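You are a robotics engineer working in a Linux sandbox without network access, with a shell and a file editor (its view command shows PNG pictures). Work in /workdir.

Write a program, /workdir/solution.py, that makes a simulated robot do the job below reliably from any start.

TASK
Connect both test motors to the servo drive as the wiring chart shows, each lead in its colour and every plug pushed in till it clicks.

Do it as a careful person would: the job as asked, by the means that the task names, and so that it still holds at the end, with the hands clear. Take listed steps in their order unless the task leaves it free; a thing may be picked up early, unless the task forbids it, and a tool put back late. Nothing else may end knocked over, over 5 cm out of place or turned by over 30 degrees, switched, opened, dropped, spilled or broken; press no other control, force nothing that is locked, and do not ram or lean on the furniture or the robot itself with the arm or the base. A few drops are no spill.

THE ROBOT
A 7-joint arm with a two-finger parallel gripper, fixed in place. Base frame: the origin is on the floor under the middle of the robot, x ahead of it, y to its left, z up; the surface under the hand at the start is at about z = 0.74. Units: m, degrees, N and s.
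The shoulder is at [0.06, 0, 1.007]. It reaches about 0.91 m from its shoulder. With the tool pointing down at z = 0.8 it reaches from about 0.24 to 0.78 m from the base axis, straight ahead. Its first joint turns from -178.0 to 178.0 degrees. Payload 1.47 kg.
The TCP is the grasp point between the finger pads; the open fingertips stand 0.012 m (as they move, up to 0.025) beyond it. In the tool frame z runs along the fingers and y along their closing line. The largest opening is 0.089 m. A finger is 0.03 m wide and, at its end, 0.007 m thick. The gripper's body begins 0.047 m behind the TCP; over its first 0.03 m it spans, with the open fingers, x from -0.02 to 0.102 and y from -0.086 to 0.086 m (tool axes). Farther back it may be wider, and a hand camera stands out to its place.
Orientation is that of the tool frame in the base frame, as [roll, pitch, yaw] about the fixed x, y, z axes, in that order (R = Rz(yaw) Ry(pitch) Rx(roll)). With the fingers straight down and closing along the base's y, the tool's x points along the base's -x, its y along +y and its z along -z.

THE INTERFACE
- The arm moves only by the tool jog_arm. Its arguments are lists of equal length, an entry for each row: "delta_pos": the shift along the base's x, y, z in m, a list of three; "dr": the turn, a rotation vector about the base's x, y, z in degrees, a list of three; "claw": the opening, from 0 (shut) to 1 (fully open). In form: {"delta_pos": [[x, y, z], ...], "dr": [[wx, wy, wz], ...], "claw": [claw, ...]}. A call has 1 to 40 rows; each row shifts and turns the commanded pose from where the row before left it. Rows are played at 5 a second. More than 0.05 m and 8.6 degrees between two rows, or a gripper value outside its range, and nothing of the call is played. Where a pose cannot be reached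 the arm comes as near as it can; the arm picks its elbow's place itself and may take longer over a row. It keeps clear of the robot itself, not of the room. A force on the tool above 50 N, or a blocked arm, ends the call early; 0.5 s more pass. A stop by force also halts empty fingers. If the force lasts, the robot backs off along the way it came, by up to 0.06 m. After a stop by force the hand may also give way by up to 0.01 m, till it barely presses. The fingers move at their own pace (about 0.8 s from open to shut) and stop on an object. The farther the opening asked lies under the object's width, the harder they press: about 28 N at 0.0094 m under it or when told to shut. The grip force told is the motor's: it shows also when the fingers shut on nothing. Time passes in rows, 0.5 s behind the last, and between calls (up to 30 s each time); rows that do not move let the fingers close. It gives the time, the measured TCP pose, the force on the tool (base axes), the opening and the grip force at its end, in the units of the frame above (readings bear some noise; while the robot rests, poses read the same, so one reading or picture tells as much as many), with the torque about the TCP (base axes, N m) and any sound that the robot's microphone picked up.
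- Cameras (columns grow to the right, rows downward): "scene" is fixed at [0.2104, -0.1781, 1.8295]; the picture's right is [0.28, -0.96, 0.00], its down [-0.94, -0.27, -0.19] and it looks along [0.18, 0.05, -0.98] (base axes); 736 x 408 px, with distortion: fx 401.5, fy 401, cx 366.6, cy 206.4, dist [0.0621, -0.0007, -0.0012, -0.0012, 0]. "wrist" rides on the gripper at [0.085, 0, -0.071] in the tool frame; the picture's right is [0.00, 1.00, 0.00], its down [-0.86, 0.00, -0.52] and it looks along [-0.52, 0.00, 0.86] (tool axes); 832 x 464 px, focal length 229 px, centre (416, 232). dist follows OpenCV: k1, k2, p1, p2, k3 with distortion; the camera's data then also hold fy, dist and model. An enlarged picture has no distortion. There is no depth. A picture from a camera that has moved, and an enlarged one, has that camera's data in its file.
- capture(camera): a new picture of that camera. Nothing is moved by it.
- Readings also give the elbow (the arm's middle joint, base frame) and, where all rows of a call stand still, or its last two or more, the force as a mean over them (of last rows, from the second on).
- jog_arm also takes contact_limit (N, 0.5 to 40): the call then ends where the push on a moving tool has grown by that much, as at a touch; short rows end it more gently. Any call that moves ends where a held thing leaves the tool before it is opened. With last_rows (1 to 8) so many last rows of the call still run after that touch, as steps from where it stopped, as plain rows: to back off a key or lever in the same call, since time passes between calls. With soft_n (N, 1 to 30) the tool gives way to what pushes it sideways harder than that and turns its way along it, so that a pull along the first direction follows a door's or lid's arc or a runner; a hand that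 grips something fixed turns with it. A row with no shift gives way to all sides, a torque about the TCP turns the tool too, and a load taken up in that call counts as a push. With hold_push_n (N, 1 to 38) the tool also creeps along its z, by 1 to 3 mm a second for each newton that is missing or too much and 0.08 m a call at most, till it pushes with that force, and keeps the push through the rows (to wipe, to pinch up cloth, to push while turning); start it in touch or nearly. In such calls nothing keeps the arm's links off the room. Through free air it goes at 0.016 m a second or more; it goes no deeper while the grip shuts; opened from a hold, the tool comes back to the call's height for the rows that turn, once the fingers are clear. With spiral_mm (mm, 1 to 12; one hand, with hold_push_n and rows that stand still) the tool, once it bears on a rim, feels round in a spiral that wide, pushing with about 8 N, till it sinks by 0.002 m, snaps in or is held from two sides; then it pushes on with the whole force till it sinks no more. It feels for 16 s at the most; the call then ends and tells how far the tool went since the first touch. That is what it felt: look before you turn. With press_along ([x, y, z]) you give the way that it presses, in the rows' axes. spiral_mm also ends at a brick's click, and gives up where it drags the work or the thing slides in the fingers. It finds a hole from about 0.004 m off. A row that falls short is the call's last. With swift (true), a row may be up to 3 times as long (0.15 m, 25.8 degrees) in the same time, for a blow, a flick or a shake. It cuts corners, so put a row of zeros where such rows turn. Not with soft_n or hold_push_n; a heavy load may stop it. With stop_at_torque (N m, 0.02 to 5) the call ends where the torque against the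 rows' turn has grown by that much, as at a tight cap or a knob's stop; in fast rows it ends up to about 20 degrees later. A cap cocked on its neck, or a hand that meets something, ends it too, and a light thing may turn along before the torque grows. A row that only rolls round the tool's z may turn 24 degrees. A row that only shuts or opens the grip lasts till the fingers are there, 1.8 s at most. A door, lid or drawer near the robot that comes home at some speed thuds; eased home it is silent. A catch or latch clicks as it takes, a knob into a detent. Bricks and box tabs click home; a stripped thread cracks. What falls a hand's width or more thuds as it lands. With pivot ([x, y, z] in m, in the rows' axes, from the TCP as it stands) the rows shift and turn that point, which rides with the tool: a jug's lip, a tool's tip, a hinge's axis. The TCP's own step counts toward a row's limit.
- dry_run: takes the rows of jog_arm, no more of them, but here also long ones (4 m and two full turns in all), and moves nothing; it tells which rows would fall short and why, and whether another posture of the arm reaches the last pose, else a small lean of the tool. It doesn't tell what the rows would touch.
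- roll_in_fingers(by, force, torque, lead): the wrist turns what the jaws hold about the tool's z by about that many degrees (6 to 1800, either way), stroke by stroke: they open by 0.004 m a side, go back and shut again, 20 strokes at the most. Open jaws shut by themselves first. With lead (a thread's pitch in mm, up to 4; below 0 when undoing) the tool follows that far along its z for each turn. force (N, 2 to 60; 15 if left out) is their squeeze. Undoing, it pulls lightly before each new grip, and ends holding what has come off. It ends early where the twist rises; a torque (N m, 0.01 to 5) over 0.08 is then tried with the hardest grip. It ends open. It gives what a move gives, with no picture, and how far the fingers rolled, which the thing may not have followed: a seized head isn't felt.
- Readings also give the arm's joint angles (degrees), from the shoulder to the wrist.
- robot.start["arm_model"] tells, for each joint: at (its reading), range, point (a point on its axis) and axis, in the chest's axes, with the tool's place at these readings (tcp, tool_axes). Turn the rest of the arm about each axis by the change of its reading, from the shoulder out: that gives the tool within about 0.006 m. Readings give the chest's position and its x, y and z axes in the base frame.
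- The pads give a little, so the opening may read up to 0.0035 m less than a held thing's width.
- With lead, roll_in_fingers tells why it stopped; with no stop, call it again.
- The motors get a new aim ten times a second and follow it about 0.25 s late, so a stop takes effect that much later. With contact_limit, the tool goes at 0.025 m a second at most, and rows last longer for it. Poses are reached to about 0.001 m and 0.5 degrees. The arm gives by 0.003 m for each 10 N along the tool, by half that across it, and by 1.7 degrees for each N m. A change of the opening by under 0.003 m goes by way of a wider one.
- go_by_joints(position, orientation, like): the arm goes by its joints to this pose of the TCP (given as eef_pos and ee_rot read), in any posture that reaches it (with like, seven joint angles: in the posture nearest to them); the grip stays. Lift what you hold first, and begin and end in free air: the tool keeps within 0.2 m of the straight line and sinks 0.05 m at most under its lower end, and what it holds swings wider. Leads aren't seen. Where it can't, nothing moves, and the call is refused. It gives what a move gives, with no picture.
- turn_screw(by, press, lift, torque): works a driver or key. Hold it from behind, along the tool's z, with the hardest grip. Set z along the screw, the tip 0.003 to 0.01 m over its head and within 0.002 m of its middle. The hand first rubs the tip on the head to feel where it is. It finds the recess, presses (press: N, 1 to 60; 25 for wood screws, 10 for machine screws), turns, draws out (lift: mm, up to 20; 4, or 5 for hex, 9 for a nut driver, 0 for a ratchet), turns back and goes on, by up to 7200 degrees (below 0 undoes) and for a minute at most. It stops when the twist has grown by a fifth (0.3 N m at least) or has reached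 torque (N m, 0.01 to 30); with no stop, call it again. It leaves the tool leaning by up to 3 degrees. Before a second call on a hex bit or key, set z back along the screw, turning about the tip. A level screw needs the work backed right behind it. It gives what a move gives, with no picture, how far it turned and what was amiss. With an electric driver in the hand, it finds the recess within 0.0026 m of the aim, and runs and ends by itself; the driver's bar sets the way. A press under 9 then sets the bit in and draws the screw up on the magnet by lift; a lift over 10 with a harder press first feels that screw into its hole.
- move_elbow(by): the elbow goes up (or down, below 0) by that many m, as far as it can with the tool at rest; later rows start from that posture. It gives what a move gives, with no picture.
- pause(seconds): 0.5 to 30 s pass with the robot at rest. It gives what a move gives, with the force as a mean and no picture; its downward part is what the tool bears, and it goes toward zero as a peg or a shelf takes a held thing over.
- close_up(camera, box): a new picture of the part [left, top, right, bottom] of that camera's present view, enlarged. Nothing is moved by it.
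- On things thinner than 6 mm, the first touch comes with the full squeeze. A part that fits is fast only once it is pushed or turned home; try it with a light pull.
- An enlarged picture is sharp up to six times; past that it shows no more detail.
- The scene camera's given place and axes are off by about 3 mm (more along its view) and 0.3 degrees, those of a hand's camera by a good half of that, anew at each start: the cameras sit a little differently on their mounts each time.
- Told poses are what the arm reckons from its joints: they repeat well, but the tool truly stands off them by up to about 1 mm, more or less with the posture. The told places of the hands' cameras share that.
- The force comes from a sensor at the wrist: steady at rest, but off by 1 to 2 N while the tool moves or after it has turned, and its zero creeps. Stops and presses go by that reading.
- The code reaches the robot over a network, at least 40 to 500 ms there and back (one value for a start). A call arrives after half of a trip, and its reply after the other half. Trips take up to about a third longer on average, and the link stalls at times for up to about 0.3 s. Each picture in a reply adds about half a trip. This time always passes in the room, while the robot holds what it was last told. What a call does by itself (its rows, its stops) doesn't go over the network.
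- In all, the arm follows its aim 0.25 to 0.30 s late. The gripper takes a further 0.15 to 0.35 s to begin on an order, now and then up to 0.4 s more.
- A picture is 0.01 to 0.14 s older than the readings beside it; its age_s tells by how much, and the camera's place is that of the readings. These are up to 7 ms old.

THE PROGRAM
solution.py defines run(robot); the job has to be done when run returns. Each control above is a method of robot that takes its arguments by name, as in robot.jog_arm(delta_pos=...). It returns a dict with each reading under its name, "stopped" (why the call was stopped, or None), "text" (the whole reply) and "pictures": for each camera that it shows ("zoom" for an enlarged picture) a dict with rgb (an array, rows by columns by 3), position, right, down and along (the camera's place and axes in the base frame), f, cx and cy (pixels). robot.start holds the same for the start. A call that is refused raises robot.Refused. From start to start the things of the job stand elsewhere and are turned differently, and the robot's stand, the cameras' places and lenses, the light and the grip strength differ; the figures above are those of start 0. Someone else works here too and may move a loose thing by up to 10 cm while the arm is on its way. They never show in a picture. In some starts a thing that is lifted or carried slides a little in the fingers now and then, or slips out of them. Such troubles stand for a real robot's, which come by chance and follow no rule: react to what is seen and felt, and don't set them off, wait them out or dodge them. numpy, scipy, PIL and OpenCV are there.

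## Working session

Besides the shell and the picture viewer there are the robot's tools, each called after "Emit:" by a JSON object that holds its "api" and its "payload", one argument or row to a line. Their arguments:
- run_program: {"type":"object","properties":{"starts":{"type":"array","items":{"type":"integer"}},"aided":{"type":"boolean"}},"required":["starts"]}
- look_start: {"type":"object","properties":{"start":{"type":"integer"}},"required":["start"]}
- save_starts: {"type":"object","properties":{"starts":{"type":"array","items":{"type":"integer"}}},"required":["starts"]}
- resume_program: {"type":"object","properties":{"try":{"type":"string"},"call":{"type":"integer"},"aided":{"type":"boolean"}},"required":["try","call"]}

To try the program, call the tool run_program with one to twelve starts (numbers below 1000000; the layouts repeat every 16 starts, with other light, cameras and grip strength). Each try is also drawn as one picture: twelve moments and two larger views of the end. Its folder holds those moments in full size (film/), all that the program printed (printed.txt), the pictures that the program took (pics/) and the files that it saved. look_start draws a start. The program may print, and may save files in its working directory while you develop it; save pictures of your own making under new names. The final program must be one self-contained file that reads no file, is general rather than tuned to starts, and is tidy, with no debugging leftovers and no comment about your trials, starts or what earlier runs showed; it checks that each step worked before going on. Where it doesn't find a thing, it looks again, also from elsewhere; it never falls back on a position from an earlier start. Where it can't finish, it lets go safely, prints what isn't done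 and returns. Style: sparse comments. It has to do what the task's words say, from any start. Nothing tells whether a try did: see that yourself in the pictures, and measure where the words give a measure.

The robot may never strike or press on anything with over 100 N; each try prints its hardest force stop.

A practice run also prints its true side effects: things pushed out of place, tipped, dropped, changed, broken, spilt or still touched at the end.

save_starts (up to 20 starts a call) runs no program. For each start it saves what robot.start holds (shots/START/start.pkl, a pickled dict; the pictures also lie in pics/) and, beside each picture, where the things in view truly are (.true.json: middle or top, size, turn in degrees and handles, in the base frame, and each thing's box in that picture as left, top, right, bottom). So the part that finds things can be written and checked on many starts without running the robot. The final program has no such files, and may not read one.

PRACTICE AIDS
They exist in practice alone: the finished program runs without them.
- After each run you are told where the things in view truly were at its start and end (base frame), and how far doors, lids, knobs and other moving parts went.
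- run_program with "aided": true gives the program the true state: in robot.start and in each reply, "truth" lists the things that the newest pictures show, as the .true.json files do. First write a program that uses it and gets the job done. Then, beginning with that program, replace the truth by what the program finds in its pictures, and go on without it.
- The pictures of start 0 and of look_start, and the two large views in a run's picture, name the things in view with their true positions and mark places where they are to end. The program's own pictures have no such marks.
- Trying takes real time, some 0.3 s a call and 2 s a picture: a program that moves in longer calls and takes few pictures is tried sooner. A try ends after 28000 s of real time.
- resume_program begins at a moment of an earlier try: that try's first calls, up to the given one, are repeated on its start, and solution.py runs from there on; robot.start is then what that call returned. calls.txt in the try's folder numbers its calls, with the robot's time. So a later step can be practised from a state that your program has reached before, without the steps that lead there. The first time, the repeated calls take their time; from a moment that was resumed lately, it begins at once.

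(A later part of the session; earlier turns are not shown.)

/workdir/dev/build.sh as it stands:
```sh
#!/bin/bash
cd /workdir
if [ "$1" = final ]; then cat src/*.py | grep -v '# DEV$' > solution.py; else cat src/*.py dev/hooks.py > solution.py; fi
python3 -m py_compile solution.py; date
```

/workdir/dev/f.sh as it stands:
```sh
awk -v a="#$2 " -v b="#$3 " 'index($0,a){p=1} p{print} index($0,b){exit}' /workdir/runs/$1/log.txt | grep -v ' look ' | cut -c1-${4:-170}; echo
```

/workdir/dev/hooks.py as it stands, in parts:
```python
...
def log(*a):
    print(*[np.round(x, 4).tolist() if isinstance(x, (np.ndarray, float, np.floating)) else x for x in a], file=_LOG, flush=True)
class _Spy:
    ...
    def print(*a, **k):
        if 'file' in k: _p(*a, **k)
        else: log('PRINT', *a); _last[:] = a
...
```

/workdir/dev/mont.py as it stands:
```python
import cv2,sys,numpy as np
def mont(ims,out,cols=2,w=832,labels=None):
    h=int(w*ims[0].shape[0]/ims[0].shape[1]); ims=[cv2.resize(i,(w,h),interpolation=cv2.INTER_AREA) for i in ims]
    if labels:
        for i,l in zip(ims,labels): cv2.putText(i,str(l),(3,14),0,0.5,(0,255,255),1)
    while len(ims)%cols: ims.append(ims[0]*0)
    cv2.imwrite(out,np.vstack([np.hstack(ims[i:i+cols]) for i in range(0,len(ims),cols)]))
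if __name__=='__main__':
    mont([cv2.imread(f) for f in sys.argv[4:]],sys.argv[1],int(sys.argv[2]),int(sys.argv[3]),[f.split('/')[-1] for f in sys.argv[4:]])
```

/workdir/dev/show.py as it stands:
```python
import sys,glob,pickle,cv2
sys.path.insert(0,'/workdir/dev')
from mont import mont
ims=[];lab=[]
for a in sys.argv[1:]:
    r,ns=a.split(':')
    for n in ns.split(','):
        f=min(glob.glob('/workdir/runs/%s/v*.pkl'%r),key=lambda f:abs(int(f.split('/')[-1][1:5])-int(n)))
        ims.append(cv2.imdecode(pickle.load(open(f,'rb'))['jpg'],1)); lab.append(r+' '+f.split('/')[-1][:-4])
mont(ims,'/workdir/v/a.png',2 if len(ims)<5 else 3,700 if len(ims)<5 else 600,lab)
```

View /workdir/v/a.png

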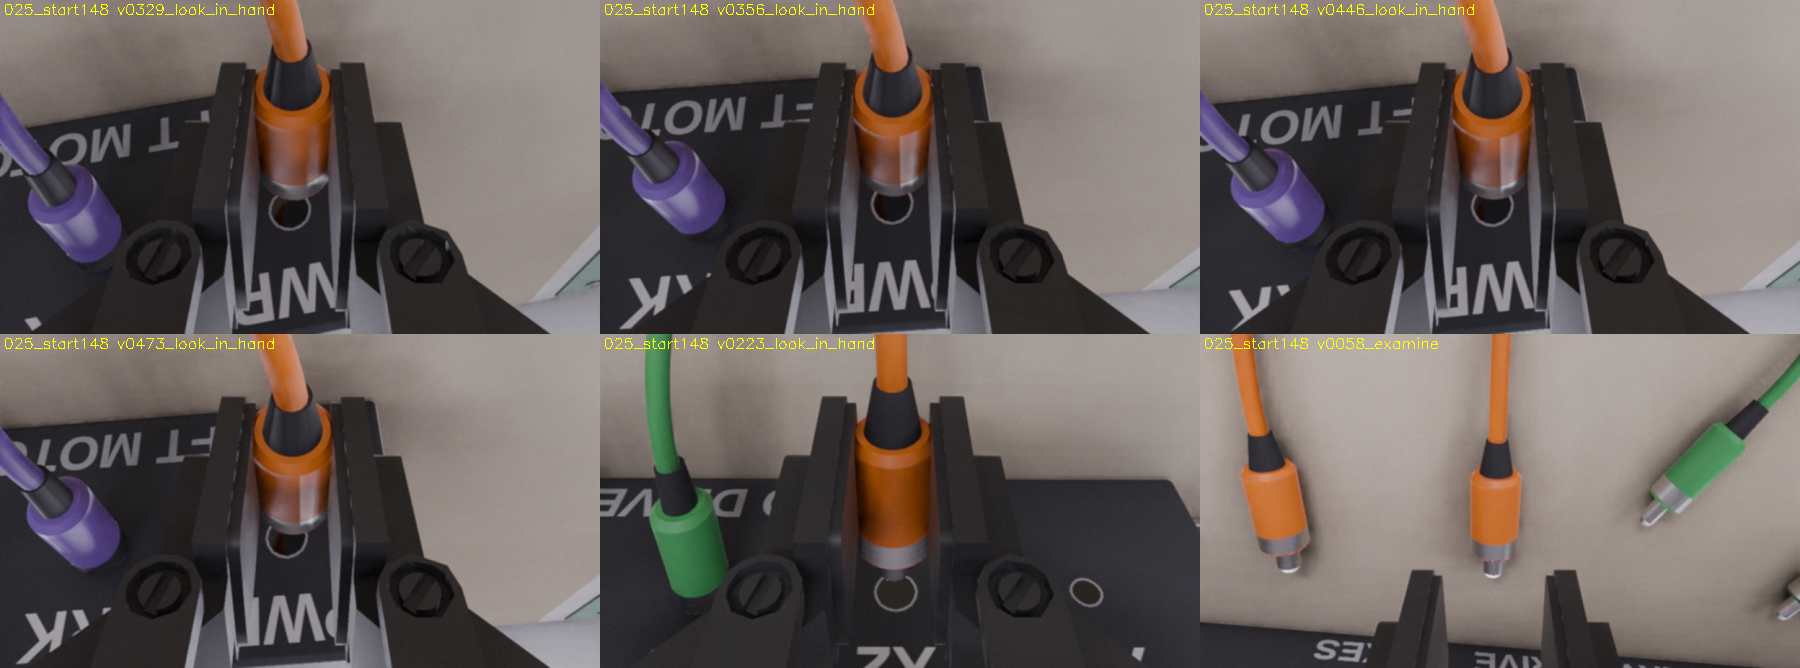

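```bash
cd /workdir && cat > /tmp/m.py <<'E'
import glob,numpy as np,re
np.set_printoptions(linewidth=200,precision=1,suppress=True)
S=[]
for r in sorted(glob.glob('runs/02[2-5]_*/log.txt')):
    L=open(r).read().split('\n')
    m=[l for l in L if l.startswith('mouths')]
    if not m: continue
    M=np.array(eval(m[0][7:]))
    w=None;miss=[]
    for l in L:
        if l.startswith('WORK'): w=l[5:l.index(' [')].split(' ',1)[1]
        if l.startswith('   depth') and 'snap' not in l: miss.append(w)
        if l.startswith('   inhand'): S.append((float(l.split('score')[1].split()[0]),r[5:17],w))
    print(r[5:17].ljust(13),'x',(M[:,0]*1000),'z',((M[:,2]-.782)*1000),miss)
print(sorted(S)[:30])
E
python3 /tmp/m.py; cat dev/socks.py
```

```text
022_start65/  x [ 0.7  0.7  0.1 -0.1 -0.1  0.3  0.1 -0.  -0.1 -0.4 -0.4 -0.4] z [-0.7 -0.8 -0.1  0.4  0.3 -0.1 -0.1  0.3  0.3  0.1  0.2  0. ] ['X5', 'X5']
022_start66/  x [ 0.5  0.2 -0.  -0.  -0.1  0.1 -0.1  0.2 -0.  -0.1 -0.5 -0.4] z [0.8 0.9 1.1 1.  0.9 0.7 0.7 0.5 0.4 0.3 0.7 0.5] []
022_start71/  x [-1.3 -1.2 -0.7 -0.   0.1 -0.   0.  -0.1 -0.   0.3  0.8  0.9] z [ 1.1  1.2  0.6  0.1  0.1  0.4  0.3  0.7  0.7  0.2 -0.3 -0.5] []
022_start73/  x [ 0.1  0.3  0.1 -0.  -0.  -0.1 -0.1  0.2 -0.   0.  -0.  -0.5] z [ 0.3 -0.1  0.   0.   0.   0.2  0.1 -0.1  0.  -0.3 -0.2  0.2] ['X5']
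022_start74/  x [-1.1 -0.6 -0.4  0.1  0.3 -0.3 -0.1 -0.2  0.1  0.6  1.6  1.7] z [ 0.3 -0.1 -0.2 -0.6 -0.6  0.1  0.1  0.5  0.3  0.  -1.  -0.9] []
022_start79/  x [-1.4 -1.1 -0.5  0.1  0.4 -0.2 -0.  -0.3  0.1 -0.2 -0.4 -0.3] z [ 0.4  0.4 -0.1 -0.4 -0.4 -0.4 -0.1 -0.2 -0.2  0.1  0.8  1.3] []
022_start84/  x [ 0.6  0.6  0.4  0.1  0.2 -0.2 -0.2  0.   0.1 -0.   0.2  0.2] z [-0.1 -0.2  0.1  0.3  0.   0.4  0.3  0.2  0.   0.  -0.2 -0.2] []
022_start95/  x [-0.4 -0.   0.1  0.1  0.3 -0.4 -0.1 -0.1  0.1 -0.2 -0.1  0.3] z [ 0.2 -0.1 -0.5 -0.5 -0.4 -0.1  0.  -0.5 -0.3  0.  -0.1 -0.2] []
024_start114  x [-0.7 -0.5  0.   0.2  0.2 -0.3 -0.2 -0.   0.2 -0.1  0.   0.3] z [5.7 5.3 4.6 4.2 4.1 4.8 4.5 4.2 3.9 4.1 4.  3.6] []
024_start115  x [ 0.4  0.3  0.3 -0.  -0.1  0.1  0.1  0.  -0.   0.   0.2  0.1] z [0.1 0.  0.1 0.5 0.4 0.3 0.2 0.4 0.4 0.  0.  0. ] []
024_start117  x [-0.1 -0.3 -0.2 -0.  -0.1  0.1  0.   0.1 -0.   2.   2.3  2.1] z [-0.8 -0.5 -0.7 -0.8 -0.6 -0.8 -0.7 -0.5 -0.3  2.9  2.7  3. ] ['X5', 'X5', 'X5', 'X5', 'X6', 'X6', 'X6', 'X6', 'X6', 'X6', 'X4', 'X4', 'X3', 'X3']
024_start130  x [-0.  -0.1 -0.1 -0.   0.2 -0.   0.  -0.1 -0.  -0.2 -0.2 -0.3] z [1.  1.2 0.8 0.5 0.3 0.5 0.4 0.7 0.6 0.5 0.5 0.5] ['right BRK', 'right BRK']
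024_start132  x [ 0.8  0.5  0.1  0.1 -0.1 -0.1 -0.3  0.2  0.1 -0.  -0.1 -0.3] z [0.4 0.2 1.1 0.6 0.1 0.6 0.2 0.6 0.2 0.  0.5 0.2] []
024_start137  x [ 0.  -0.1 -0.2 -0.  -0.1  0.1 -0.1  0.2 -0.  -0.2 -0.2 -0.1] z [-0.6 -0.5 -0.2 -0.3 -0.3 -0.6 -0.4 -0.9 -0.8 -1.  -1.3 -1.5] []
024_start143  x [ 0.2 -0.1  0.4  0.1 -0.2 -0.1 -0.2  0.3  0.1  0.4  0.6  0.2] z [ 0.2  0.4 -0.4 -0.5 -0.3 -0.2 -0.2 -0.4 -0.4 -0.2 -0.3 -0.1] []
025_start114  x [-0.8 -0.6 -0.9 -0.1  0.1  0.   0.3 -0.2 -0.1 -0.2  0.1  0.4] z [1.5 1.3 1.8 0.8 0.7 0.7 0.4 1.1 0.9 1.2 1.  0.8] []
025_start117  x [-0.2 -0.3 -0.4  0.  -0.1  0.  -0.1  0.1  0.   2.2  2.3  2.6] z [-0.6 -0.5 -0.4 -1.2 -0.7 -1.  -0.8 -0.7 -0.5  2.5  2.7  2.4] []
025_start129  x [ 0.4  0.8  0.6 -0.   0.5 -0.2  0.1 -0.3 -0.  -0.1  0.6  0.9] z [ 0.8  0.7  0.8  0.9  0.8  0.7  0.8  0.6  0.8 -1.3 -1.5 -1.6] ['X5', 'X5', 'X5']
025_start144  x [-1.4 -1.3 -0.6  0.   0.2 -0.1 -0.  -0.1  0.   0.2  0.7  0.9] z [ 2.   1.9  0.9  0.  -0.1  0.  -0.1  0.5  0.4  0.1 -0.4 -0.6] []
025_start147  x [-1.2 -0.9 -1.3 -0.3 -0.   0.1  0.5  0.1 -0.3 -1.1 -0.4 -0.2] z [ 0.1 -0.1  0.5 -0.3 -0.6 -0.8 -1.  -0.4  0.6  2.   1.5  1.8] []
025_start148  x [ 4.7  4.3 -1.  -0.5 -0.7  0.9  0.7  0.1 -0.5 -3.  -2.8 -3.4] z [-4.5 -4.2  2.3  0.9  0.9 -2.1 -2.2 -1.5 -1.2  0.6  0.   0.3] ['left ENC']
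025_start150  x [ 0.2 -0.1 -0.3 -0.1 -0.3  0.3  0.2  0.1 -0.1 -0.4 -0.2 -0.5] z [-0.2 -0.1 -0.1  0.3  0.3 -0.1 -0.2  0.1  0.2  0.4  0.2  0.2] []
025_start156  x [-0.3 -0.  -0.2 -0.   0.   0.   0.2 -0.1 -0.  -0.6 -0.7 -0.7] z [ 0.9  0.4  0.5  0.2 -0.1  0.  -0.3  0.5  0.2  0.8  1.3  1.1] []
025_start157  x [ 0.   0.2  0.5  0.1  0.  -0.2 -0.   0.1  0.1 -0.2 -0.4 -0.3] z [ 0.5  0.2 -0.3  0.  -0.2  0.1 -0.1 -0.2 -0.4 -0.2  0.1 -0.3] []
025_start158  x [ 0.1  0.2  0.2  0.1  0.1 -0.1 -0.1 -0.   0.1  0.   0.2  0.3] z [ 0.4  0.1  0.  -0.3 -0.5 -0.2 -0.4 -0.3 -0.6 -0.5 -0.7 -1. ] ['X5', 'X5', 'X5', 'X5']
[(0.4, '025_start148', 'left PWR'), (0.48, '025_start148', 'left PWR'), (0.49, '025_start148', 'left PWR'), (0.5, '025_start158', 'X5'), (0.52, '025_start148', 'left PWR'), (0.52, '025_start148', 'left PWR'), (0.52, '025_start148', 'left PWR'), (0.54, '022_start84/', 'left PWR'), (0.56, '025_start148', 'left ENC'), (0.56, '025_start148', 'left ENC'), (0.56, '025_start148', 'left PWR'), (0.62, '025_start158', 'X5'), (0.63, '024_start132', 'left PWR'), (0.64, '025_start129', 'left ENC'), (0.64, '025_start158', 'X5'), (0.66, '025_start158', 'X5'), (0.68, '025_start129', 'left PWR'), (0.69, '024_start117', 'X2'), (0.71, '022_start65/', 'X5'), (0.74, '022_start71/', 'X2'), (0.76, '025_start156', 'left ENC'), (0.78, '024_start117', 'X4'), (0.78, '025_start114', 'X6'), (0.78, '025_start147', 'left PWR'), (0.78, '025_start156', 'left BRK'), (0.79, '024_start117', 'X6'), (0.79, '024_start117', 'X6'), (0.79, '024_start143', 'X1'), (0.79, '025_start114', 'left BRK'), (0.79, '025_start129', 'X5')]
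exec(open('/workdir/dev/lib.py').read())
from multiprocessing import Pool
def one(r):
    V=[loadv(f) for f in sorted(glob.glob(r+'/v*look_at_front.pkl'))[:7]]
    try: S=map_sockets(V)
    except Trouble as t: return r[14:],str(t)
    M=np.array([s.mouth for s in S])@V[0].turn.T+V[0].origin
    h=45*round(bearing(V[0].turn[:,0])/45); M=M@frame(h)
    y=M[:,1]-np.array([.335,.285,.235,.125,.075,.025,-.025,-.075,-.125,-.235,-.285,-.335]); y=(y+0.0127+0.025)%0.05-0.025
    E=np.c_[M[:,0]-(0.5905 if h==0 else 0.6405),y,M[:,2]-0.782]*1000
    return r[14:],''.join('W' if s.wide else '.' for s in S)=='W...W.W..W..',*[E[k].mean(0).round(1).tolist() for k in (slice(0,3),slice(3,6),slice(6,9),slice(9,12))]
with Pool(2) as P:
    for x in P.map(one,[r for k in sys.argv[1:] for r in runs(int(k))]): print(*x)
```

```bash
cd /workdir && bash dev/f.sh 025_start158 138 174 130 | grep -v "room "; bash dev/f.sh 025_start129 316 345 130 | grep -v "room \| jog "; python3 dev/show.py 025_start158:157,161,165 025_start129:331,335,339
```

```text
   survey s0138 370/0.44 385/0.04 378/0.27 380/0.07 379/-0.20 379/-0.08 set()
   plan {'X2': (0.05, 3.34), 'left PWR': (0.05, 3.37), 'X1': (0.05, 1.97), 'left BRK': (0.05, 1.95), 'X3': (0.05, 2.12), 'left ENC
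WORK green X5 [-0.063, -0.3165, 0.7465] -12.0
   skew 0.0
    #139 jog t 240.3 [0.7066, 0.2196, 0.8889] F [-0.8, 0.4, -0.1] w 0.0212 J [42, 59, -51, 54, 42, 82, 149] 
    #141 jog t 242.0 [0.6346, 0.1714, 0.8794] F [-0.4, 0.0, 0.1] w 0.0212 J [59, 45, -59, 89, 41, 69, 139] 
    #142 jog t 243.2 [0.6348, 0.1717, 0.8348] F [-0.6, 0.4, -0.1] w 0.0212 J [58, 48, -56, 91, 43, 64, 138] 
   examine [-0.0625, -0.3177, 0.7463] -11.4 -0.2 score 0.83 
    #144 jog t 244.6 [0.6237, 0.1634, 0.8348] F [-0.1, 0.4, -0.5] w 0.0212 J [59, 46, -56, 95, 43, 63, 136] 
    #145 jog t 248.2 [0.624, 0.1631, 0.7666] F [-0.2, -0.1, 0.6] w 0.0208 J [57, 52, -52, 95, 48, 57, 133] 6.0
   slide -0.008
   slid [0.0006, 0.0, 0.0] 0.0438 0.8464
    #147 jog t 249.5 [0.6242, 0.1631, 0.7666] F [-0.1, 0.0, 0.1] w 0.0208 J [57, 52, -52, 95, 48, 57, 133] 5.0
    #148 jog t 250.8 [0.6303, 0.1678, 0.7663] F [-1.5, -0.7, 0.0] w 0.0208 J [56, 53, -51, 93, 48, 57, 134] 5.0
   slid [0.0026, 0.0021, 0.0] 0.5921 0.8362
    #150 jog t 252.5 [0.6303, 0.1678, 0.7665] F [-0.5, -0.2, -0.6] w 0.0404 J [56, 53, -51, 93, 48, 57, 134] 
    #151 jog t 253.8 [0.6302, 0.1678, 0.7665] F [-0.7, -0.1, -0.5] w 0.0256 J [56, 53, -51, 93, 48, 57, 134] 
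    #152 jog t 255.4 [0.6303, 0.1677, 0.7666] F [0.3, -0.3, -0.5] w 0.0124 J [56, 53, -51, 93, 48, 57, 134] 
    #153 jog t 258.5 [0.6309, 0.1681, 0.8255] F [-0.4, 0.3, -0.2] w 0.0124 J [58, 48, -55, 93, 43, 62, 137] 7.0
    #154 dry every row is in reach
    #155 jog t 269.1 [0.4749, 0.3501, 0.825] F [0.6, -0.7, -0.3] w 0.0124 J [90, 40, -58, 107, 41, 56, 148] 10.0
    #156 jog t 270.8 [0.4756, 0.3504, 0.8021] F [-1.1, -0.8, 0.5] w 0.0124 J [88, 42, -55, 108, 43, 53, 146] 10.0
   inhand [-0.0349, -0.0773, 0.7871] 0.3 -4.7 score 0.5 
   held moved [0.0048, -0.001, 0.0053] -0.0692 -4.8381
    #158 jog t 272.8 [0.475, 0.3491, 0.7943] F [-5.0, -6.2, -0.3] w 0.0124 J [89, 40, -54, 112, 47, 46, 143] 
    #159 jog t 275.2 [0.4764, 0.3502, 0.7886] F [-2.0, -0.8, 1.3] w 0.0128 J [88, 41, -54, 111, 46, 48, 144] 18.0 stopped in row 9
   depth -0.0056 [-1.9795, 0.8495, 1.3] 
    #160 jog t 276.3 [0.4712, 0.348, 0.7902] F [0.2, -0.3, -0.3] w 0.0128 J [89, 40, -54, 112, 46, 47, 144] 
   inhand [-0.0376, -0.0761, 0.7779] -0.1 7.1 score 0.64 
   held moved [0.0014, -0.0001, 0.0015] -4.8381 3.9348
    #162 jog t 278.6 [0.4736, 0.3503, 0.8003] F [0.3, -0.1, 0.3] w 0.0128 J [86, 43, -54, 104, 40, 58, 149] 
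    #163 jog t 281.1 [0.4774, 0.3533, 0.795] F [-1.4, -0.9, 0.5] w 0.0132 J [84, 45, -53, 101, 40, 61, 149] 18.0 stopped in row 9:
   depth 0.0003 [-1.6262, 0.3544, 0.5] 
    #164 jog t 282.4 [0.4681, 0.3453, 0.7952] F [0.1, -0.1, -0.5] w 0.0132 J [86, 43, -54, 104, 40, 59, 149] 
   inhand [-0.0395, -0.0754, 0.7759] 0.0 4.9 score 0.66 
   held moved [0.0004, 0.0003, 0.0005] 3.9348 10.3138
    #166 jog t 284.5 [0.4753, 0.3507, 0.8037] F [0.1, 0.0, -0.2] w 0.0132 J [82, 47, -53, 96, 37, 68, 151] 
    #167 jog t 287.2 [0.4801, 0.3544, 0.7989] F [0.2, 0.3, -0.2] w 0.0132 J [80, 49, -52, 92, 37, 70, 152] 18.0 stopped in row 10:
   depth 0.001 [0.3536, 0.0705, -0.2] 
    #168 jog t 288.5 [0.4707, 0.3451, 0.797] F [0.0, 0.0, 0.3] w 0.0132 J [81, 47, -52, 96, 37, 68, 152] 
   inhand [-0.0399, -0.0779, 0.7759] -0.0 6.6 score 0.62 
   held moved [0.0004, -0.0003, 0.0004] 10.3138 18.1786
    #170 jog t 290.8 [0.4765, 0.3541, 0.8015] F [0.3, 0.1, -0.3] w 0.0132 J [76, 52, -50, 84, 34, 80, 155] 
    #171 jog t 293.5 [0.4821, 0.3579, 0.7974] F [-1.0, -1.1, 0.7] w 0.0136 J [73, 55, -49, 79, 34, 82, 155] 18.0 stopped in row 10
   depth 0.0018 [-1.485, -0.07, 0.7] 
    #172 jog t 294.9 [0.4717, 0.3473, 0.7994] F [0.1, -0.4, 0.6] w 0.0132 J [76, 52, -50, 84, 33, 81, 155] 
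    #173 jog t 298.0 [0.4721, 0.3481, 0.8254] F [-0.3, 0.0, -0.1] w 0.0132 J [76, 50, -51, 83, 32, 83, 155] 
    #174 dry every row is in reach

   survey s0316 366/0.33 385/0.00 392/0.00 382/0.00 393/0.01 380/-0.13 set()
   plan {'X2': (0.05, 2.26), 'left PWR': (0.4, 2.11), 'X5': (0.03, 1.87)}
WORK green X5 [-0.1815, -0.2625, 0.7465] 24.0
   skew 0.0
   examine [-0.1818, -0.2614, 0.7469] 23.3 0.1 score 0.79 
   back out 0.013
    #328 dry every row is in reach
   inhand [-0.0379, -0.0759, 0.7863] 0.4 -1.8 score 0.79 
   held moved [0.0023, 0.0006, 0.0025] 0.1944 -1.7978
   depth 0.0038 [-1.2742, -0.5625, 1.0] 
   inhand [-0.0404, -0.0757, 0.7783] -0.2 5.3 score 0.9 
   held moved [0.0003, -0.0, 0.0004] -1.7978 4.7411
   depth -0.0047 [-1.0612, -0.2095, 0.0] 
   inhand [-0.0404, -0.0762, 0.7755] -0.3 5.0 score 0.87 
   held moved [-0.0003, -0.0001, -0.0003] 4.7411 11.5393
   depth 0.0008 [-0.8489, -0.1393, 0.3] 
   inhand [-0.0392, -0.0757, 0.778] 0.2 15.9 score 0.98 
   held moved [0.001, 0.0002, 0.0011] 11.5393 28.4885
    #345 dry every row is in reach
```

View /workdir/v/a.png

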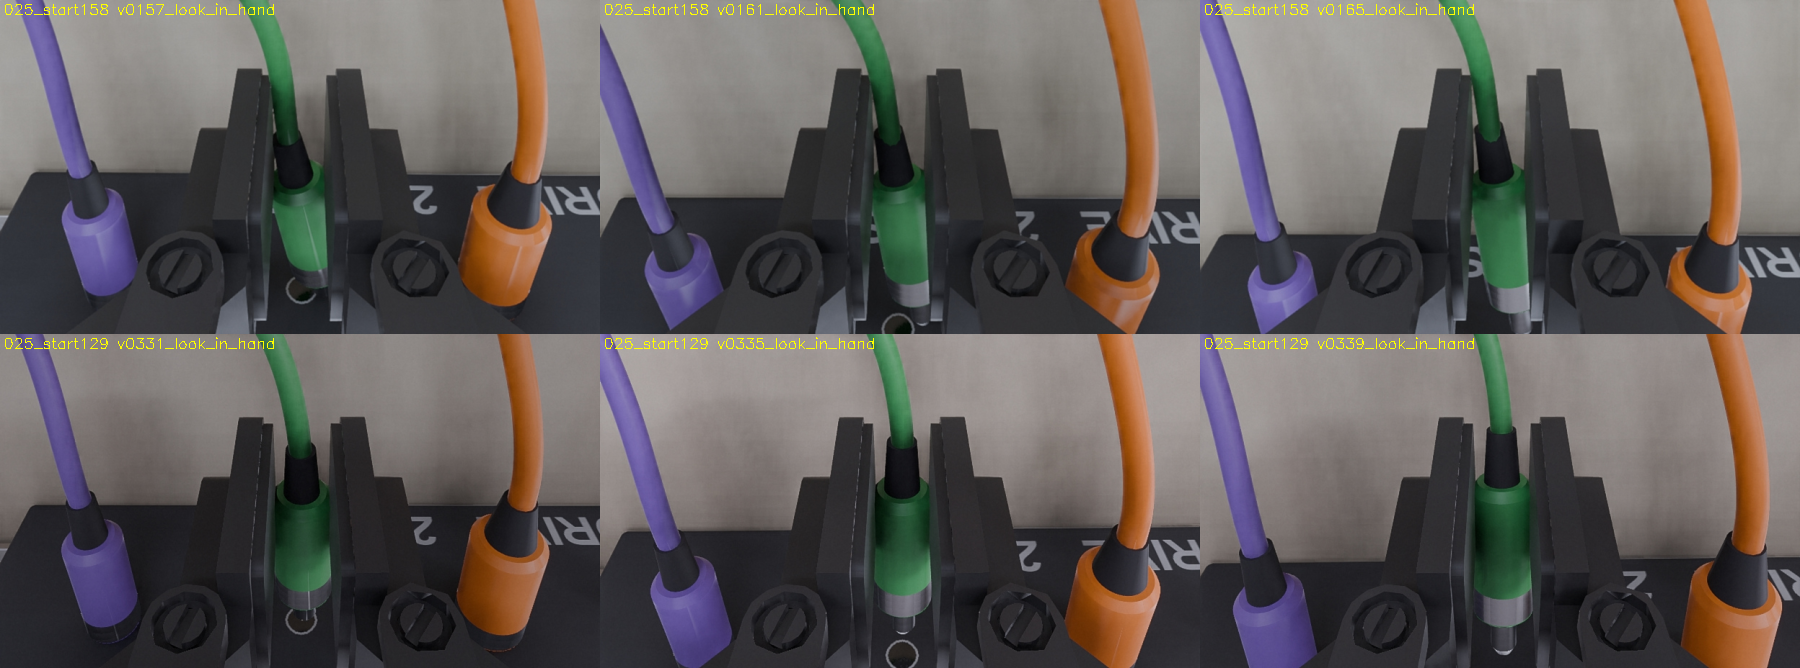

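```bash
cd /workdir && sed -n 1,68p runs/025_start148/log.txt | cut -c1-170; cat dev/lib.py; cat > /tmp/m.py <<'E'
import glob,numpy as np,re
for r in sorted(glob.glob('runs/0[12]*_*/log.txt')):
    if int(r[5:8])<15: continue
    L=open(r).read().split('\n'); first=None
    for l in L:
        if l.startswith('WORK'): w=l[5:l.index(' [')]; first=None; tags=[]; n=0
        if l.startswith(('   slide','   back out')): tags.append(l.split()[0])
        if l.startswith('   held moved') and first is None: first=l[14:]
        if l.startswith('   depth'):
            n+=1
            if n==1 and first:
                d=eval(first[:first.index(']')+1])
                if abs(d[0])>0.0012 or 'snap' not in l: print(r[5:17],w,first,tags,l.split()[1],'snap' in l)
E
python3 /tmp/m.py
```

```text
    #1 jog t 0.9 [0.381, 0.1431, 1.0629] F [0.1, 0.0, 0.1] w 0.0887 J [73, -33, -37, 124, -19, 83, -136] 
    #2 jog t 3.0 [0.2848, 0.3671, 1.0064] F [0.0, 0.3, 0.3] w 0.0887 J [91, -10, -30, 119, -5, 69, -151] 
    #3 go_ t 7.0 [0.2847, 0.3667, 1.0076] F [0.4, 0.4, 0.0] w 0.0887 J [-36, 36, 111, 117, -34, 79, -170] 
    #4 jog t 8.6 [0.2587, 0.3231, 1.0869] F [0.2, 0.2, -0.8] w 0.0887 J [-59, 50, 139, 130, -39, 76, -146] 
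    #5 look 0005_find_rig
front 155.18719482421875 [0.4638, 0.5162, 0.74] 44.9979 0.75
    #6 jog t 11.6 [0.3504, 0.4034, 1.0703] F [-0.3, 0.4, 0.1] w 0.0887 J [-42, 26, 112, 110, -32, 69, -147] 
    #7 look 0007_find_rig
front 119.95980072021484 [0.4808, 0.4945, 0.74] 45.4979 0.702
    #8 jog t 14.4 [0.3858, 0.4386, 1.1604] F [0.4, 0.1, -0.5] w 0.0887 J [-45, 25, 116, 103, -39, 62, -146] 
    #9 look 0009_look_at_chart
wiring [('orange', 0, 4), ('orange', 6, 9), ('purple', 1, 3), ('purple', 8, 10), ('green', 2, 5), ('green', 7, 11)]
    #10 jog t 17.2 [0.3221, 0.3741, 0.8595] F [0.6, 0.4, 0.4] w 0.0887 J [-20, 28, 79, 126, -35, 53, -143] 
    #11 look 0011_calibrate
corner 0.1263 [-0.0, -0.0004, -0.0015]
corner 0.1238 [-0.0, -0.0011, -0.0016]
shift [0.0005, 0.0007, 0.001]
    #12 jog t 19.9 [0.1776, 0.6803, 0.8656] F [0.7, 0.7, 0.9] w 0.0887 J [58, 62, 50, 52, -43, 80, -128] 
    #13 look 0013_look_at_front
    #14 jog t 21.5 [0.2896, 0.6456, 0.8645] F [0.5, 0.5, -0.1] w 0.0887 J [46, 60, 49, 56, -42, 78, -138] 
    #15 look 0015_look_at_front
    #16 jog t 23.1 [0.3687, 0.5711, 0.866] F [0.5, 0.0, -0.2] w 0.0887 J [29, 53, 53, 73, -42, 73, -142] 
    #17 look 0017_look_at_front
    #18 jog t 24.7 [0.4433, 0.4951, 0.8653] F [0.4, 0.3, -0.1] w 0.0887 J [14, 49, 55, 82, -41, 69, -150] 
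    #19 look 0019_look_at_front
    #20 jog t 26.2 [0.5178, 0.4212, 0.8662] F [0.0, 0.5, 0.2] w 0.0887 J [4, 48, 55, 83, -40, 68, -160] 
    #21 look 0021_look_at_front
    #22 jog t 27.7 [0.5944, 0.3425, 0.8642] F [0.3, 0.1, -0.5] w 0.0887 J [-1, 50, 52, 78, -40, 71, -170] 
    #23 look 0023_look_at_front
    #24 jog t 28.9 [0.5937, 0.3429, 0.91] F [-0.1, 0.1, -0.2] w 0.0887 J [-1, 48, 55, 74, -39, 76, -171] 
    #25 jog t 31.1 [0.3635, 0.3045, 1.0072] F [0.2, 0.6, 0.2] w 0.0887 J [-49, 36, 111, 117, -34, 79, -163] 
    #26 go_ t 38.7 [0.364, 0.3044, 1.0075] F [0.0, 0.1, 0.2] w 0.0887 J [139, 37, -111, 117, 35, 80, 168] 
    #27 jog t 41.1 [0.6683, 0.2687, 0.8652] F [-0.4, 0.3, 0.7] w 0.0887 J [53, 57, -55, 66, 45, 76, 138] 
    #28 look 0028_look_at_front
socket [-0.0001, 0.3374, 0.7776] 2 0.0007
socket [0.0, 0.2861, 0.7776] 2 0.0006
socket [-0.0054, 0.234, 0.7845] 2 0.0007
socket [-0.0041, 0.1253, 0.7829] 3 0.0007
socket [-0.0041, 0.0756, 0.7829] 3 0.0007
socket [-0.0022, 0.0252, 0.7798] 3 0.0009
socket [-0.0021, -0.0254, 0.7798] 3 0.0009
socket [-0.0025, -0.0754, 0.7805] 3 0.001
socket [-0.0025, -0.1258, 0.7807] 3 0.001
socket [-0.0045, -0.2358, 0.7826] 3 0.0005
socket [-0.004, -0.2855, 0.7819] 2 0.0004
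socket [-0.0043, -0.3351, 0.7823] 2 0.0004
socket [-0.0037, 0.1259, 0.7815] 2 0.0001
socket [-0.0039, 0.0758, 0.7817] 2 0.0001
socket [-0.0023, 0.0252, 0.7795] 3 0.0008
socket [-0.0023, -0.0253, 0.7795] 3 0.0008
socket [-0.0045, -0.0769, 0.7827] 2 0.0
socket [-0.0047, -0.1265, 0.783] 2 0.0
socket [-0.0045, -0.2359, 0.7825] 3 0.0004
socket [-0.0041, -0.2855, 0.7819] 2 0.0003
socket [-0.0042, -0.3353, 0.7819] 2 0.0003
socket [-0.0002, 0.3373, 0.7775] 2 0.0007
socket [-0.0002, 0.2861, 0.7778] 2 0.0006
socket [-0.0053, 0.2342, 0.7843] 2 0.0007
socket [-0.0041, 0.1253, 0.7829] 3 0.0007
socket [-0.004, 0.0756, 0.7829] 3 0.0007
socket [-0.0021, 0.0252, 0.7799] 3 0.0009
socket [-0.002, -0.0254, 0.7798] 3 0.0008
socket [-0.0024, -0.0755, 0.7805] 3 0.001
socket [-0.0026, -0.1258, 0.7808] 3 0.0011
socket [-0.0045, -0.2358, 0.7826] 3 0.0004
socket [-0.004, -0.2854, 0.782] 2 0.0004
socket [-0.0043, -0.3351, 0.7823] 2 0.0004
mouths [[0.0047, 0.3374, 0.7775], [0.0043, 0.2862, 0.7778], [-0.001, 0.2342, 0.7843], [-0.0005, 0.1254, 0.7829], [-0.0007, 0.0757, 0.7829], [0.0009, 0.0253, 0.7799], [0.0
import glob,pickle,time,sys,os,json
exec(''.join(open(f).read() for f in sorted(glob.glob('/workdir/src/[0-8]*.py'))))
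sys.path.insert(0,'/workdir/dev')
from mont import mont
np.set_printoptions(precision=4,suppress=True,linewidth=200)
def log(*a): pass
def loadv(p):
    d=pickle.load(open(p,'rb')); v=View.__new__(View)
    v.rgb=cv2.imdecode(d['jpg'],1)[:,:,::-1].astype(np.float32); v.grey=v.rgb.mean(2)
    for k in d:
        if k!='jpg': setattr(v,k,d[k])
    v.tag=p.split('/')[-2].split('_')[1]+' '+os.path.basename(p)[1:-4]; v.path=p
    return v
def bgr(a): return np.ascontiguousarray(np.clip(a,0,255)[:,:,::-1].astype(np.uint8))
def runs(lo,hi=None): return [r for r in sorted(glob.glob('/workdir/runs/*')) if lo<=int(os.path.basename(r).split('_')[0])<=(hi or lo)]
WIRING=[('orange', 0, 4), ('orange', 6, 9), ('purple', 1, 3), ('purple', 8, 10), ('green', 2, 5), ('green', 7, 11)]
def overlay(survey,tiles,leads):
    im = np.max([v.flatten(v.rgb, survey.sheet) for v in tiles], 0)
    im = cv2.resize(bgr(im), None, fx=1.5, fy=1.5)
    for lead in leads:
        for p in survey.pixel(lead.path[::2]): cv2.circle(im, (p * 1.5 + .25).round().astype(int).tolist(), 1, (255, 255, 255), -1)
        for e in lead.ends:
            a, b = (survey.pixel(e.at(np.array([0, 0.04]))) * 1.5 + .25).round().astype(int).tolist()
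            cv2.line(im, a, b, (0, 0, 255) if e.terminal is None else (255, 0, 0), 1)
    return np.ascontiguousarray(im.transpose(1, 0, 2)[::-1, ::-1][:440, 90:-90])
def surveys(r):
    g=[]
    for f in sorted(glob.glob(r+'/v*survey.pkl')):
        n=int(f.split('/v')[-1][:4])
        if g and n==g[-1][0]+1: g[-1]=(n,g[-1][1]+[f])
        else: g.append((n,[f]))
    return g
017_start41/ purple right BRK [0.0019, 0.0001, 0.0021] 0.4504 0.1317 ['back'] 0.008 True
017_start46/ green X5 [0.0017, -0.0001, 0.0019] -1.3485 -1.7953 [] 0.005 False
017_start52/ orange left PWR [0.0015, -0.0, 0.0016] -15.9888 -16.6899 [] 0.0074 True
019_start50/ purple right BRK [-0.003, 0.0002, -0.0033] -15.0821 0.2387 ['slide', 'back'] 0.0119 True
019_start55/ purple X6 [-0.0001, -0.0001, -0.0001] 0.0785 0.6487 ['back'] 0.0024 False
019_start57/ purple right BRK [-0.0013, 0.0, -0.0014] -0.3113 2.1772 ['slide'] 0.0126 True
022_start65/ green X5 [0.0058, -0.0012, 0.0064] 0.1426 5.0601 ['back'] -0.0027 False
022_start66/ purple right BRK [0.0022, 0.0003, 0.0025] -0.4535 3.004 [] 0.0107 True
022_start73/ green X5 [-0.0006, 0.0, -0.0007] 1.2647 -3.848 ['slide'] 0.0035 False
024_start117 green X5 [0.0002, -0.0001, 0.0002] -2.7965 -0.7567 [] 0.0024 False
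024_start117 purple X6 [-0.0, 0.0003, -0.0] 0.558 0.4933 [] 0.0018 False
024_start117 purple X6 [0.0005, -0.0001, 0.0005] 1.4971 1.3012 [] 0.0027 False
024_start117 orange X4 [0.0002, 0.0002, 0.0002] -1.0881 0.361 [] 0.0023 False
024_start117 green X3 [0.0005, -0.0002, 0.0005] 0.2196 0.385 [] 0.002 False
024_start130 purple right BRK [0.0026, -0.0005, 0.0029] -15.4844 -2.2885 ['slide', 'back'] 0.0015 False
025_start129 green X5 [0.0023, 0.0006, 0.0025] 0.1944 -1.7978 ['back'] 0.0038 False
025_start148 green left ENC [-0.0005, -0.0001, -0.0006] 0.7162 -4.1854 [] 0.0022 False
025_start157 purple right BRK [0.0015, 0.0005, 0.0016] 1.24 -0.3074 [] 0.0097 True
025_start158 green X5 [0.0048, -0.001, 0.0053] -0.0692 -4.8381 ['slide'] -0.0056 False
```

```bash
cd /workdir && cat > /tmp/m.py <<'E'
import glob,numpy as np,re
D=[]
for r in sorted(glob.glob('runs/0*_*/log.txt')):
    L=open(r).read().split('\n'); first=None; w=''; tags=[]; n=0; ih=''
    for l in L:
        if l.startswith('WORK'): w=l[5:25]; first=None; tags=[]; n=0
        if l.startswith(('   slide','   back out')): tags.append(l.split()[0])
        if l.startswith('   inhand'): ih=l[l.index('score'):]
        if l.startswith('   held moved'):
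            d=eval(l[14:l.index(']')+1])
            if np.linalg.norm(d)>0.0015 and int(r[5:8])<17: print(r[5:17],w,n,l[14:],tags,ih[:60])
        if l.startswith('   depth'):
            n+=1
            if 'snap' in l and int(r[5:8])>=17: D.append(float(l.split()[1]))
print(np.percentile(D,[1,5,25,50,75,95,99]))
E
python3 /tmp/m.py | tail -40; grep -n "socket.heading\|s\.heading\|\]\.heading" src/*.py | cut -c1-170
```

```text
012_start0/l green right ENC [-0. 0 [-0.0014, 0.0002, 0.0012] -1.023 -1.1546 [] score 0.91 err mm [-1.2, -0.3, 1.0] yaw -0.1 tilt 91
012_start1/l green left ENC [-0.0 0 [-0.0, 0.0001, -0.0026] -0.2713 -3.8901 [] score 0.63 err mm [0.8, -0.6, -3.7] yaw 0.1 tilt 90
012_start1/l purple right BRK [-0 0 [-0.0029, -0.0001, 0.0024] 1.9344 -0.9634 [] score 0.9 err mm [-24.0, -413.2, 0.3] yaw -0.1 tilt 91
012_start1/l purple X6 [-0.1605,  0 [-0.0015, -0.0002, 0.0004] 0.6146 0.1476 [] score 0.89 err mm [-24.6, -251.4, 0.1] yaw -0.2 tilt 91
012_start1/l green right ENC [-0. 0 [-0.0021, -0.0002, 0.0015] 0.6531 -1.3148 [] score 0.91 err mm [-1.8, -1.9, 1.7] yaw 0.3 tilt 89
012_start1/l green X5 [-0.114, -0 0 [-0.0023, -0.0002, 0.0017] 1.6212 -0.1294 [] score 0.92 err mm [-0.1, -1.7, 0.1] yaw -0.0 tilt 88
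012_start4/l purple right BRK [-0 0 [-0.0011, -0.0, 0.0013] -1.6012 -3.0152 [] score 0.88 err mm [59.4, -490.6, 37.9] yaw 36.1 tilt 90
012_start4/l orange right PWR [-0 0 [0.001, 0.0001, -0.0012] -0.341 -0.079 [] score 0.84 err mm [0.7, -0.1, 0.7] yaw -0.0 tilt 90
012_start7/l orange X2 [-0.063, 0 0 [0.0012, -0.0002, -0.001] -0.9633 0.3744 [] score 0.84 err mm [1.1, 0.1, -1.6] yaw 0.1 tilt 91
[0.008123 0.0101   0.0108   0.0112   0.0116   0.0123   0.012877]
src/40_plug.py:16:        return cls(colour, socket.mouth - BODY_FRONT * frame(socket.heading)[:, 0], socket.heading, 0.0, terminal)
src/60_plan.py:59:    needed = 0 < lack < 32 and play(socket.mouth, socket.heading, shoulder, -side) < 5
src/60_plan.py:101:        guess = angles + fading * np.radians(plug.heading - lead.ends[end].heading)
src/70_job.py:46:        heading = sockets[DRIVE[0]].heading
src/70_job.py:48:        self.sockets = [Socket((s.mouth - middle) @ frame(heading), s.heading - heading, s.wide) for s in sockets]
src/70_job.py:202:                    ((plug.centre, heading), (socket.mouth - [0.016, 0, 0], socket.heading)))
src/70_job.py:344:        hand = leaning_hand(socket.mouth + [-0.016, 0, 0.02], socket.heading, self.arm.shoulder, -held.rise)
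src/70_job.py:345:        return socket.mouth - gap * frame(socket.heading)[:, 0] - hand @ held.at(PIN_TIP), hand
src/70_job.py:369:        arm, inward = self.arm, frame(socket.heading)[:, 0]
src/70_job.py:394:                arm.move(arm.position + 0.0005 * frame(socket.heading)[:, 0], free=False)
src/70_job.py:415:        self.wind_for([(plug.centre, plug.heading + skew), (socket.mouth - [0.03, 0, 0], socket.heading)])
src/70_job.py:444:        self.wind_for([(plug.centre, socket.heading)])
src/70_job.py:445:        position, hand, opening = plug.at(GRIP_STATIONS[0]) + 0.018 * UP, frame(socket.heading), opening_for(plug)
src/70_job.py:473:                    log('WORK', lead.ends[end].colour, TERMINALS[lead.goals[end]], lead.ends[end].centre, lead.ends[end].heading)  # DEV
```

```bash
cd /workdir && cp -r src /tmp/src_025 && cat > /tmp/e.py <<'E'
exec(open('/workdir/dev/ed.py').read())
E
cat dev/ed.py dev/resume.py; grep -n "Socket\|socket" dev/*.py | grep -v "^dev/hooks" | cut -c1-140 | head -30
```

```text
def sub(p,a,b):
    p='/workdir/src/'+p; s=open(p).read(); assert s.count(a)==1,(p,a,s.count(a)); open(p,'w').write(s.replace(a,b))
def between(p,a,b,new):
    p='/workdir/src/'+p; s=open(p).read(); i=s.index(a); j=s.index(b,i) if b else len(s); open(p,'w').write(s[:i]+new+s[j:])
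# resume.py rundir call : DEV build whose prepare() restores the state of that run
import sys,glob,pickle,subprocess,numpy as np
r='/workdir/runs/'+sys.argv[1]; n=int(sys.argv[2])
subprocess.run(['bash','/workdir/dev/build.sh'])
num=lambda f:int(f.split('/')[-1][1:5])
v=pickle.load(open(min((f for f in glob.glob(r+'/v*survey.pkl') if num(f)>n),key=num),'rb'))
old=pickle.load(open(min((f for f in glob.glob(r+'/l[0-9]*.pkl') if num(f)>n),key=num),'rb'))
seated=[t for g,p,ends in old for c,_,h,t in ends if t is not None]
mouths=next(l for l in open(r+'/log.txt') if l.startswith('mouths'))[7:].strip()
open('/workdir/solution.py','a').write(f'''
def _prep(self):
    arm=self.arm; arm.turn=np.array({v['turn'].tolist()}); arm.origin=np.array({v['origin'].tolist()}); arm.camera_shift=np.array({v['shift'].tolist()})
    arm.aim,arm.aim_hand=arm.position,arm.hand
    self.wiring=[('orange', 0, 4), ('orange', 6, 9), ('purple', 1, 3), ('purple', 8, 10), ('green', 2, 5), ('green', 7, 11)]
    self.sockets=[Socket(np.array(m),0.0,k in (0,4,6,9)) for k,m in enumerate({mouths})]
    log('mouths', np.array([s.mouth for s in self.sockets]))
    self.seated={{k:self.plug_wanted_in(k) for k in {seated}}}
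Job.prepare=_prep
_ns=Job.next_step; _cnt=[0]
def _next(self,side):
    _cnt[0]+=1
    if _cnt[0]>{int(sys.argv[3]) if len(sys.argv)>3 else 999}:
        self.look_over(side); log('WORK end end [0]'); return None
    return _ns(self,side)
Job.next_step=_next
''')
dev/diffplan.py:10:        l,e=cp(leads,sockets_of(r),sh,side,defaultdict(list)); out.append(TERMINALS[l.goals[e]])
dev/first.py:14:SOCK=[Socket(np.array([0,y,.782]),0.0,False) for y in (.335,.285,.235,.125,.075,.025,-.025,-.075,-.125,-.235,-.285,-.335)]
dev/replan.py:10:            choose_plug(leads,sockets_of(r),sh,-1,defaultdict(list)); print(time.time()-t); continue
dev/rest.py:5:    lead=next(l for l in leads if term in l.goals); e=lead.goals.index(term); so=sockets_of(r)[term]
dev/resume.py:15:    self.sockets=[Socket(np.array(m),0.0,k in (0,4,6,9)) for k,m in enumerate({mouths})]
dev/resume.py:16:    log('mouths', np.array([s.mouth for s in self.sockets]))
dev/retrace.py:8:def sockets_of(r):
dev/retrace.py:10:    return [Socket(np.array(m),0.0,False) for m in eval(l[7:])]
dev/ring2.py:6:    S=sockets_of(r)
dev/socks.py:5:    try: S=map_sockets(V)
dev/x_run.py:10:            p = np.array([x, y, 0.747]); s = job.sockets[int(np.argmin([abs(s.mouth[1] - y) for s in job.sockets]))]
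```

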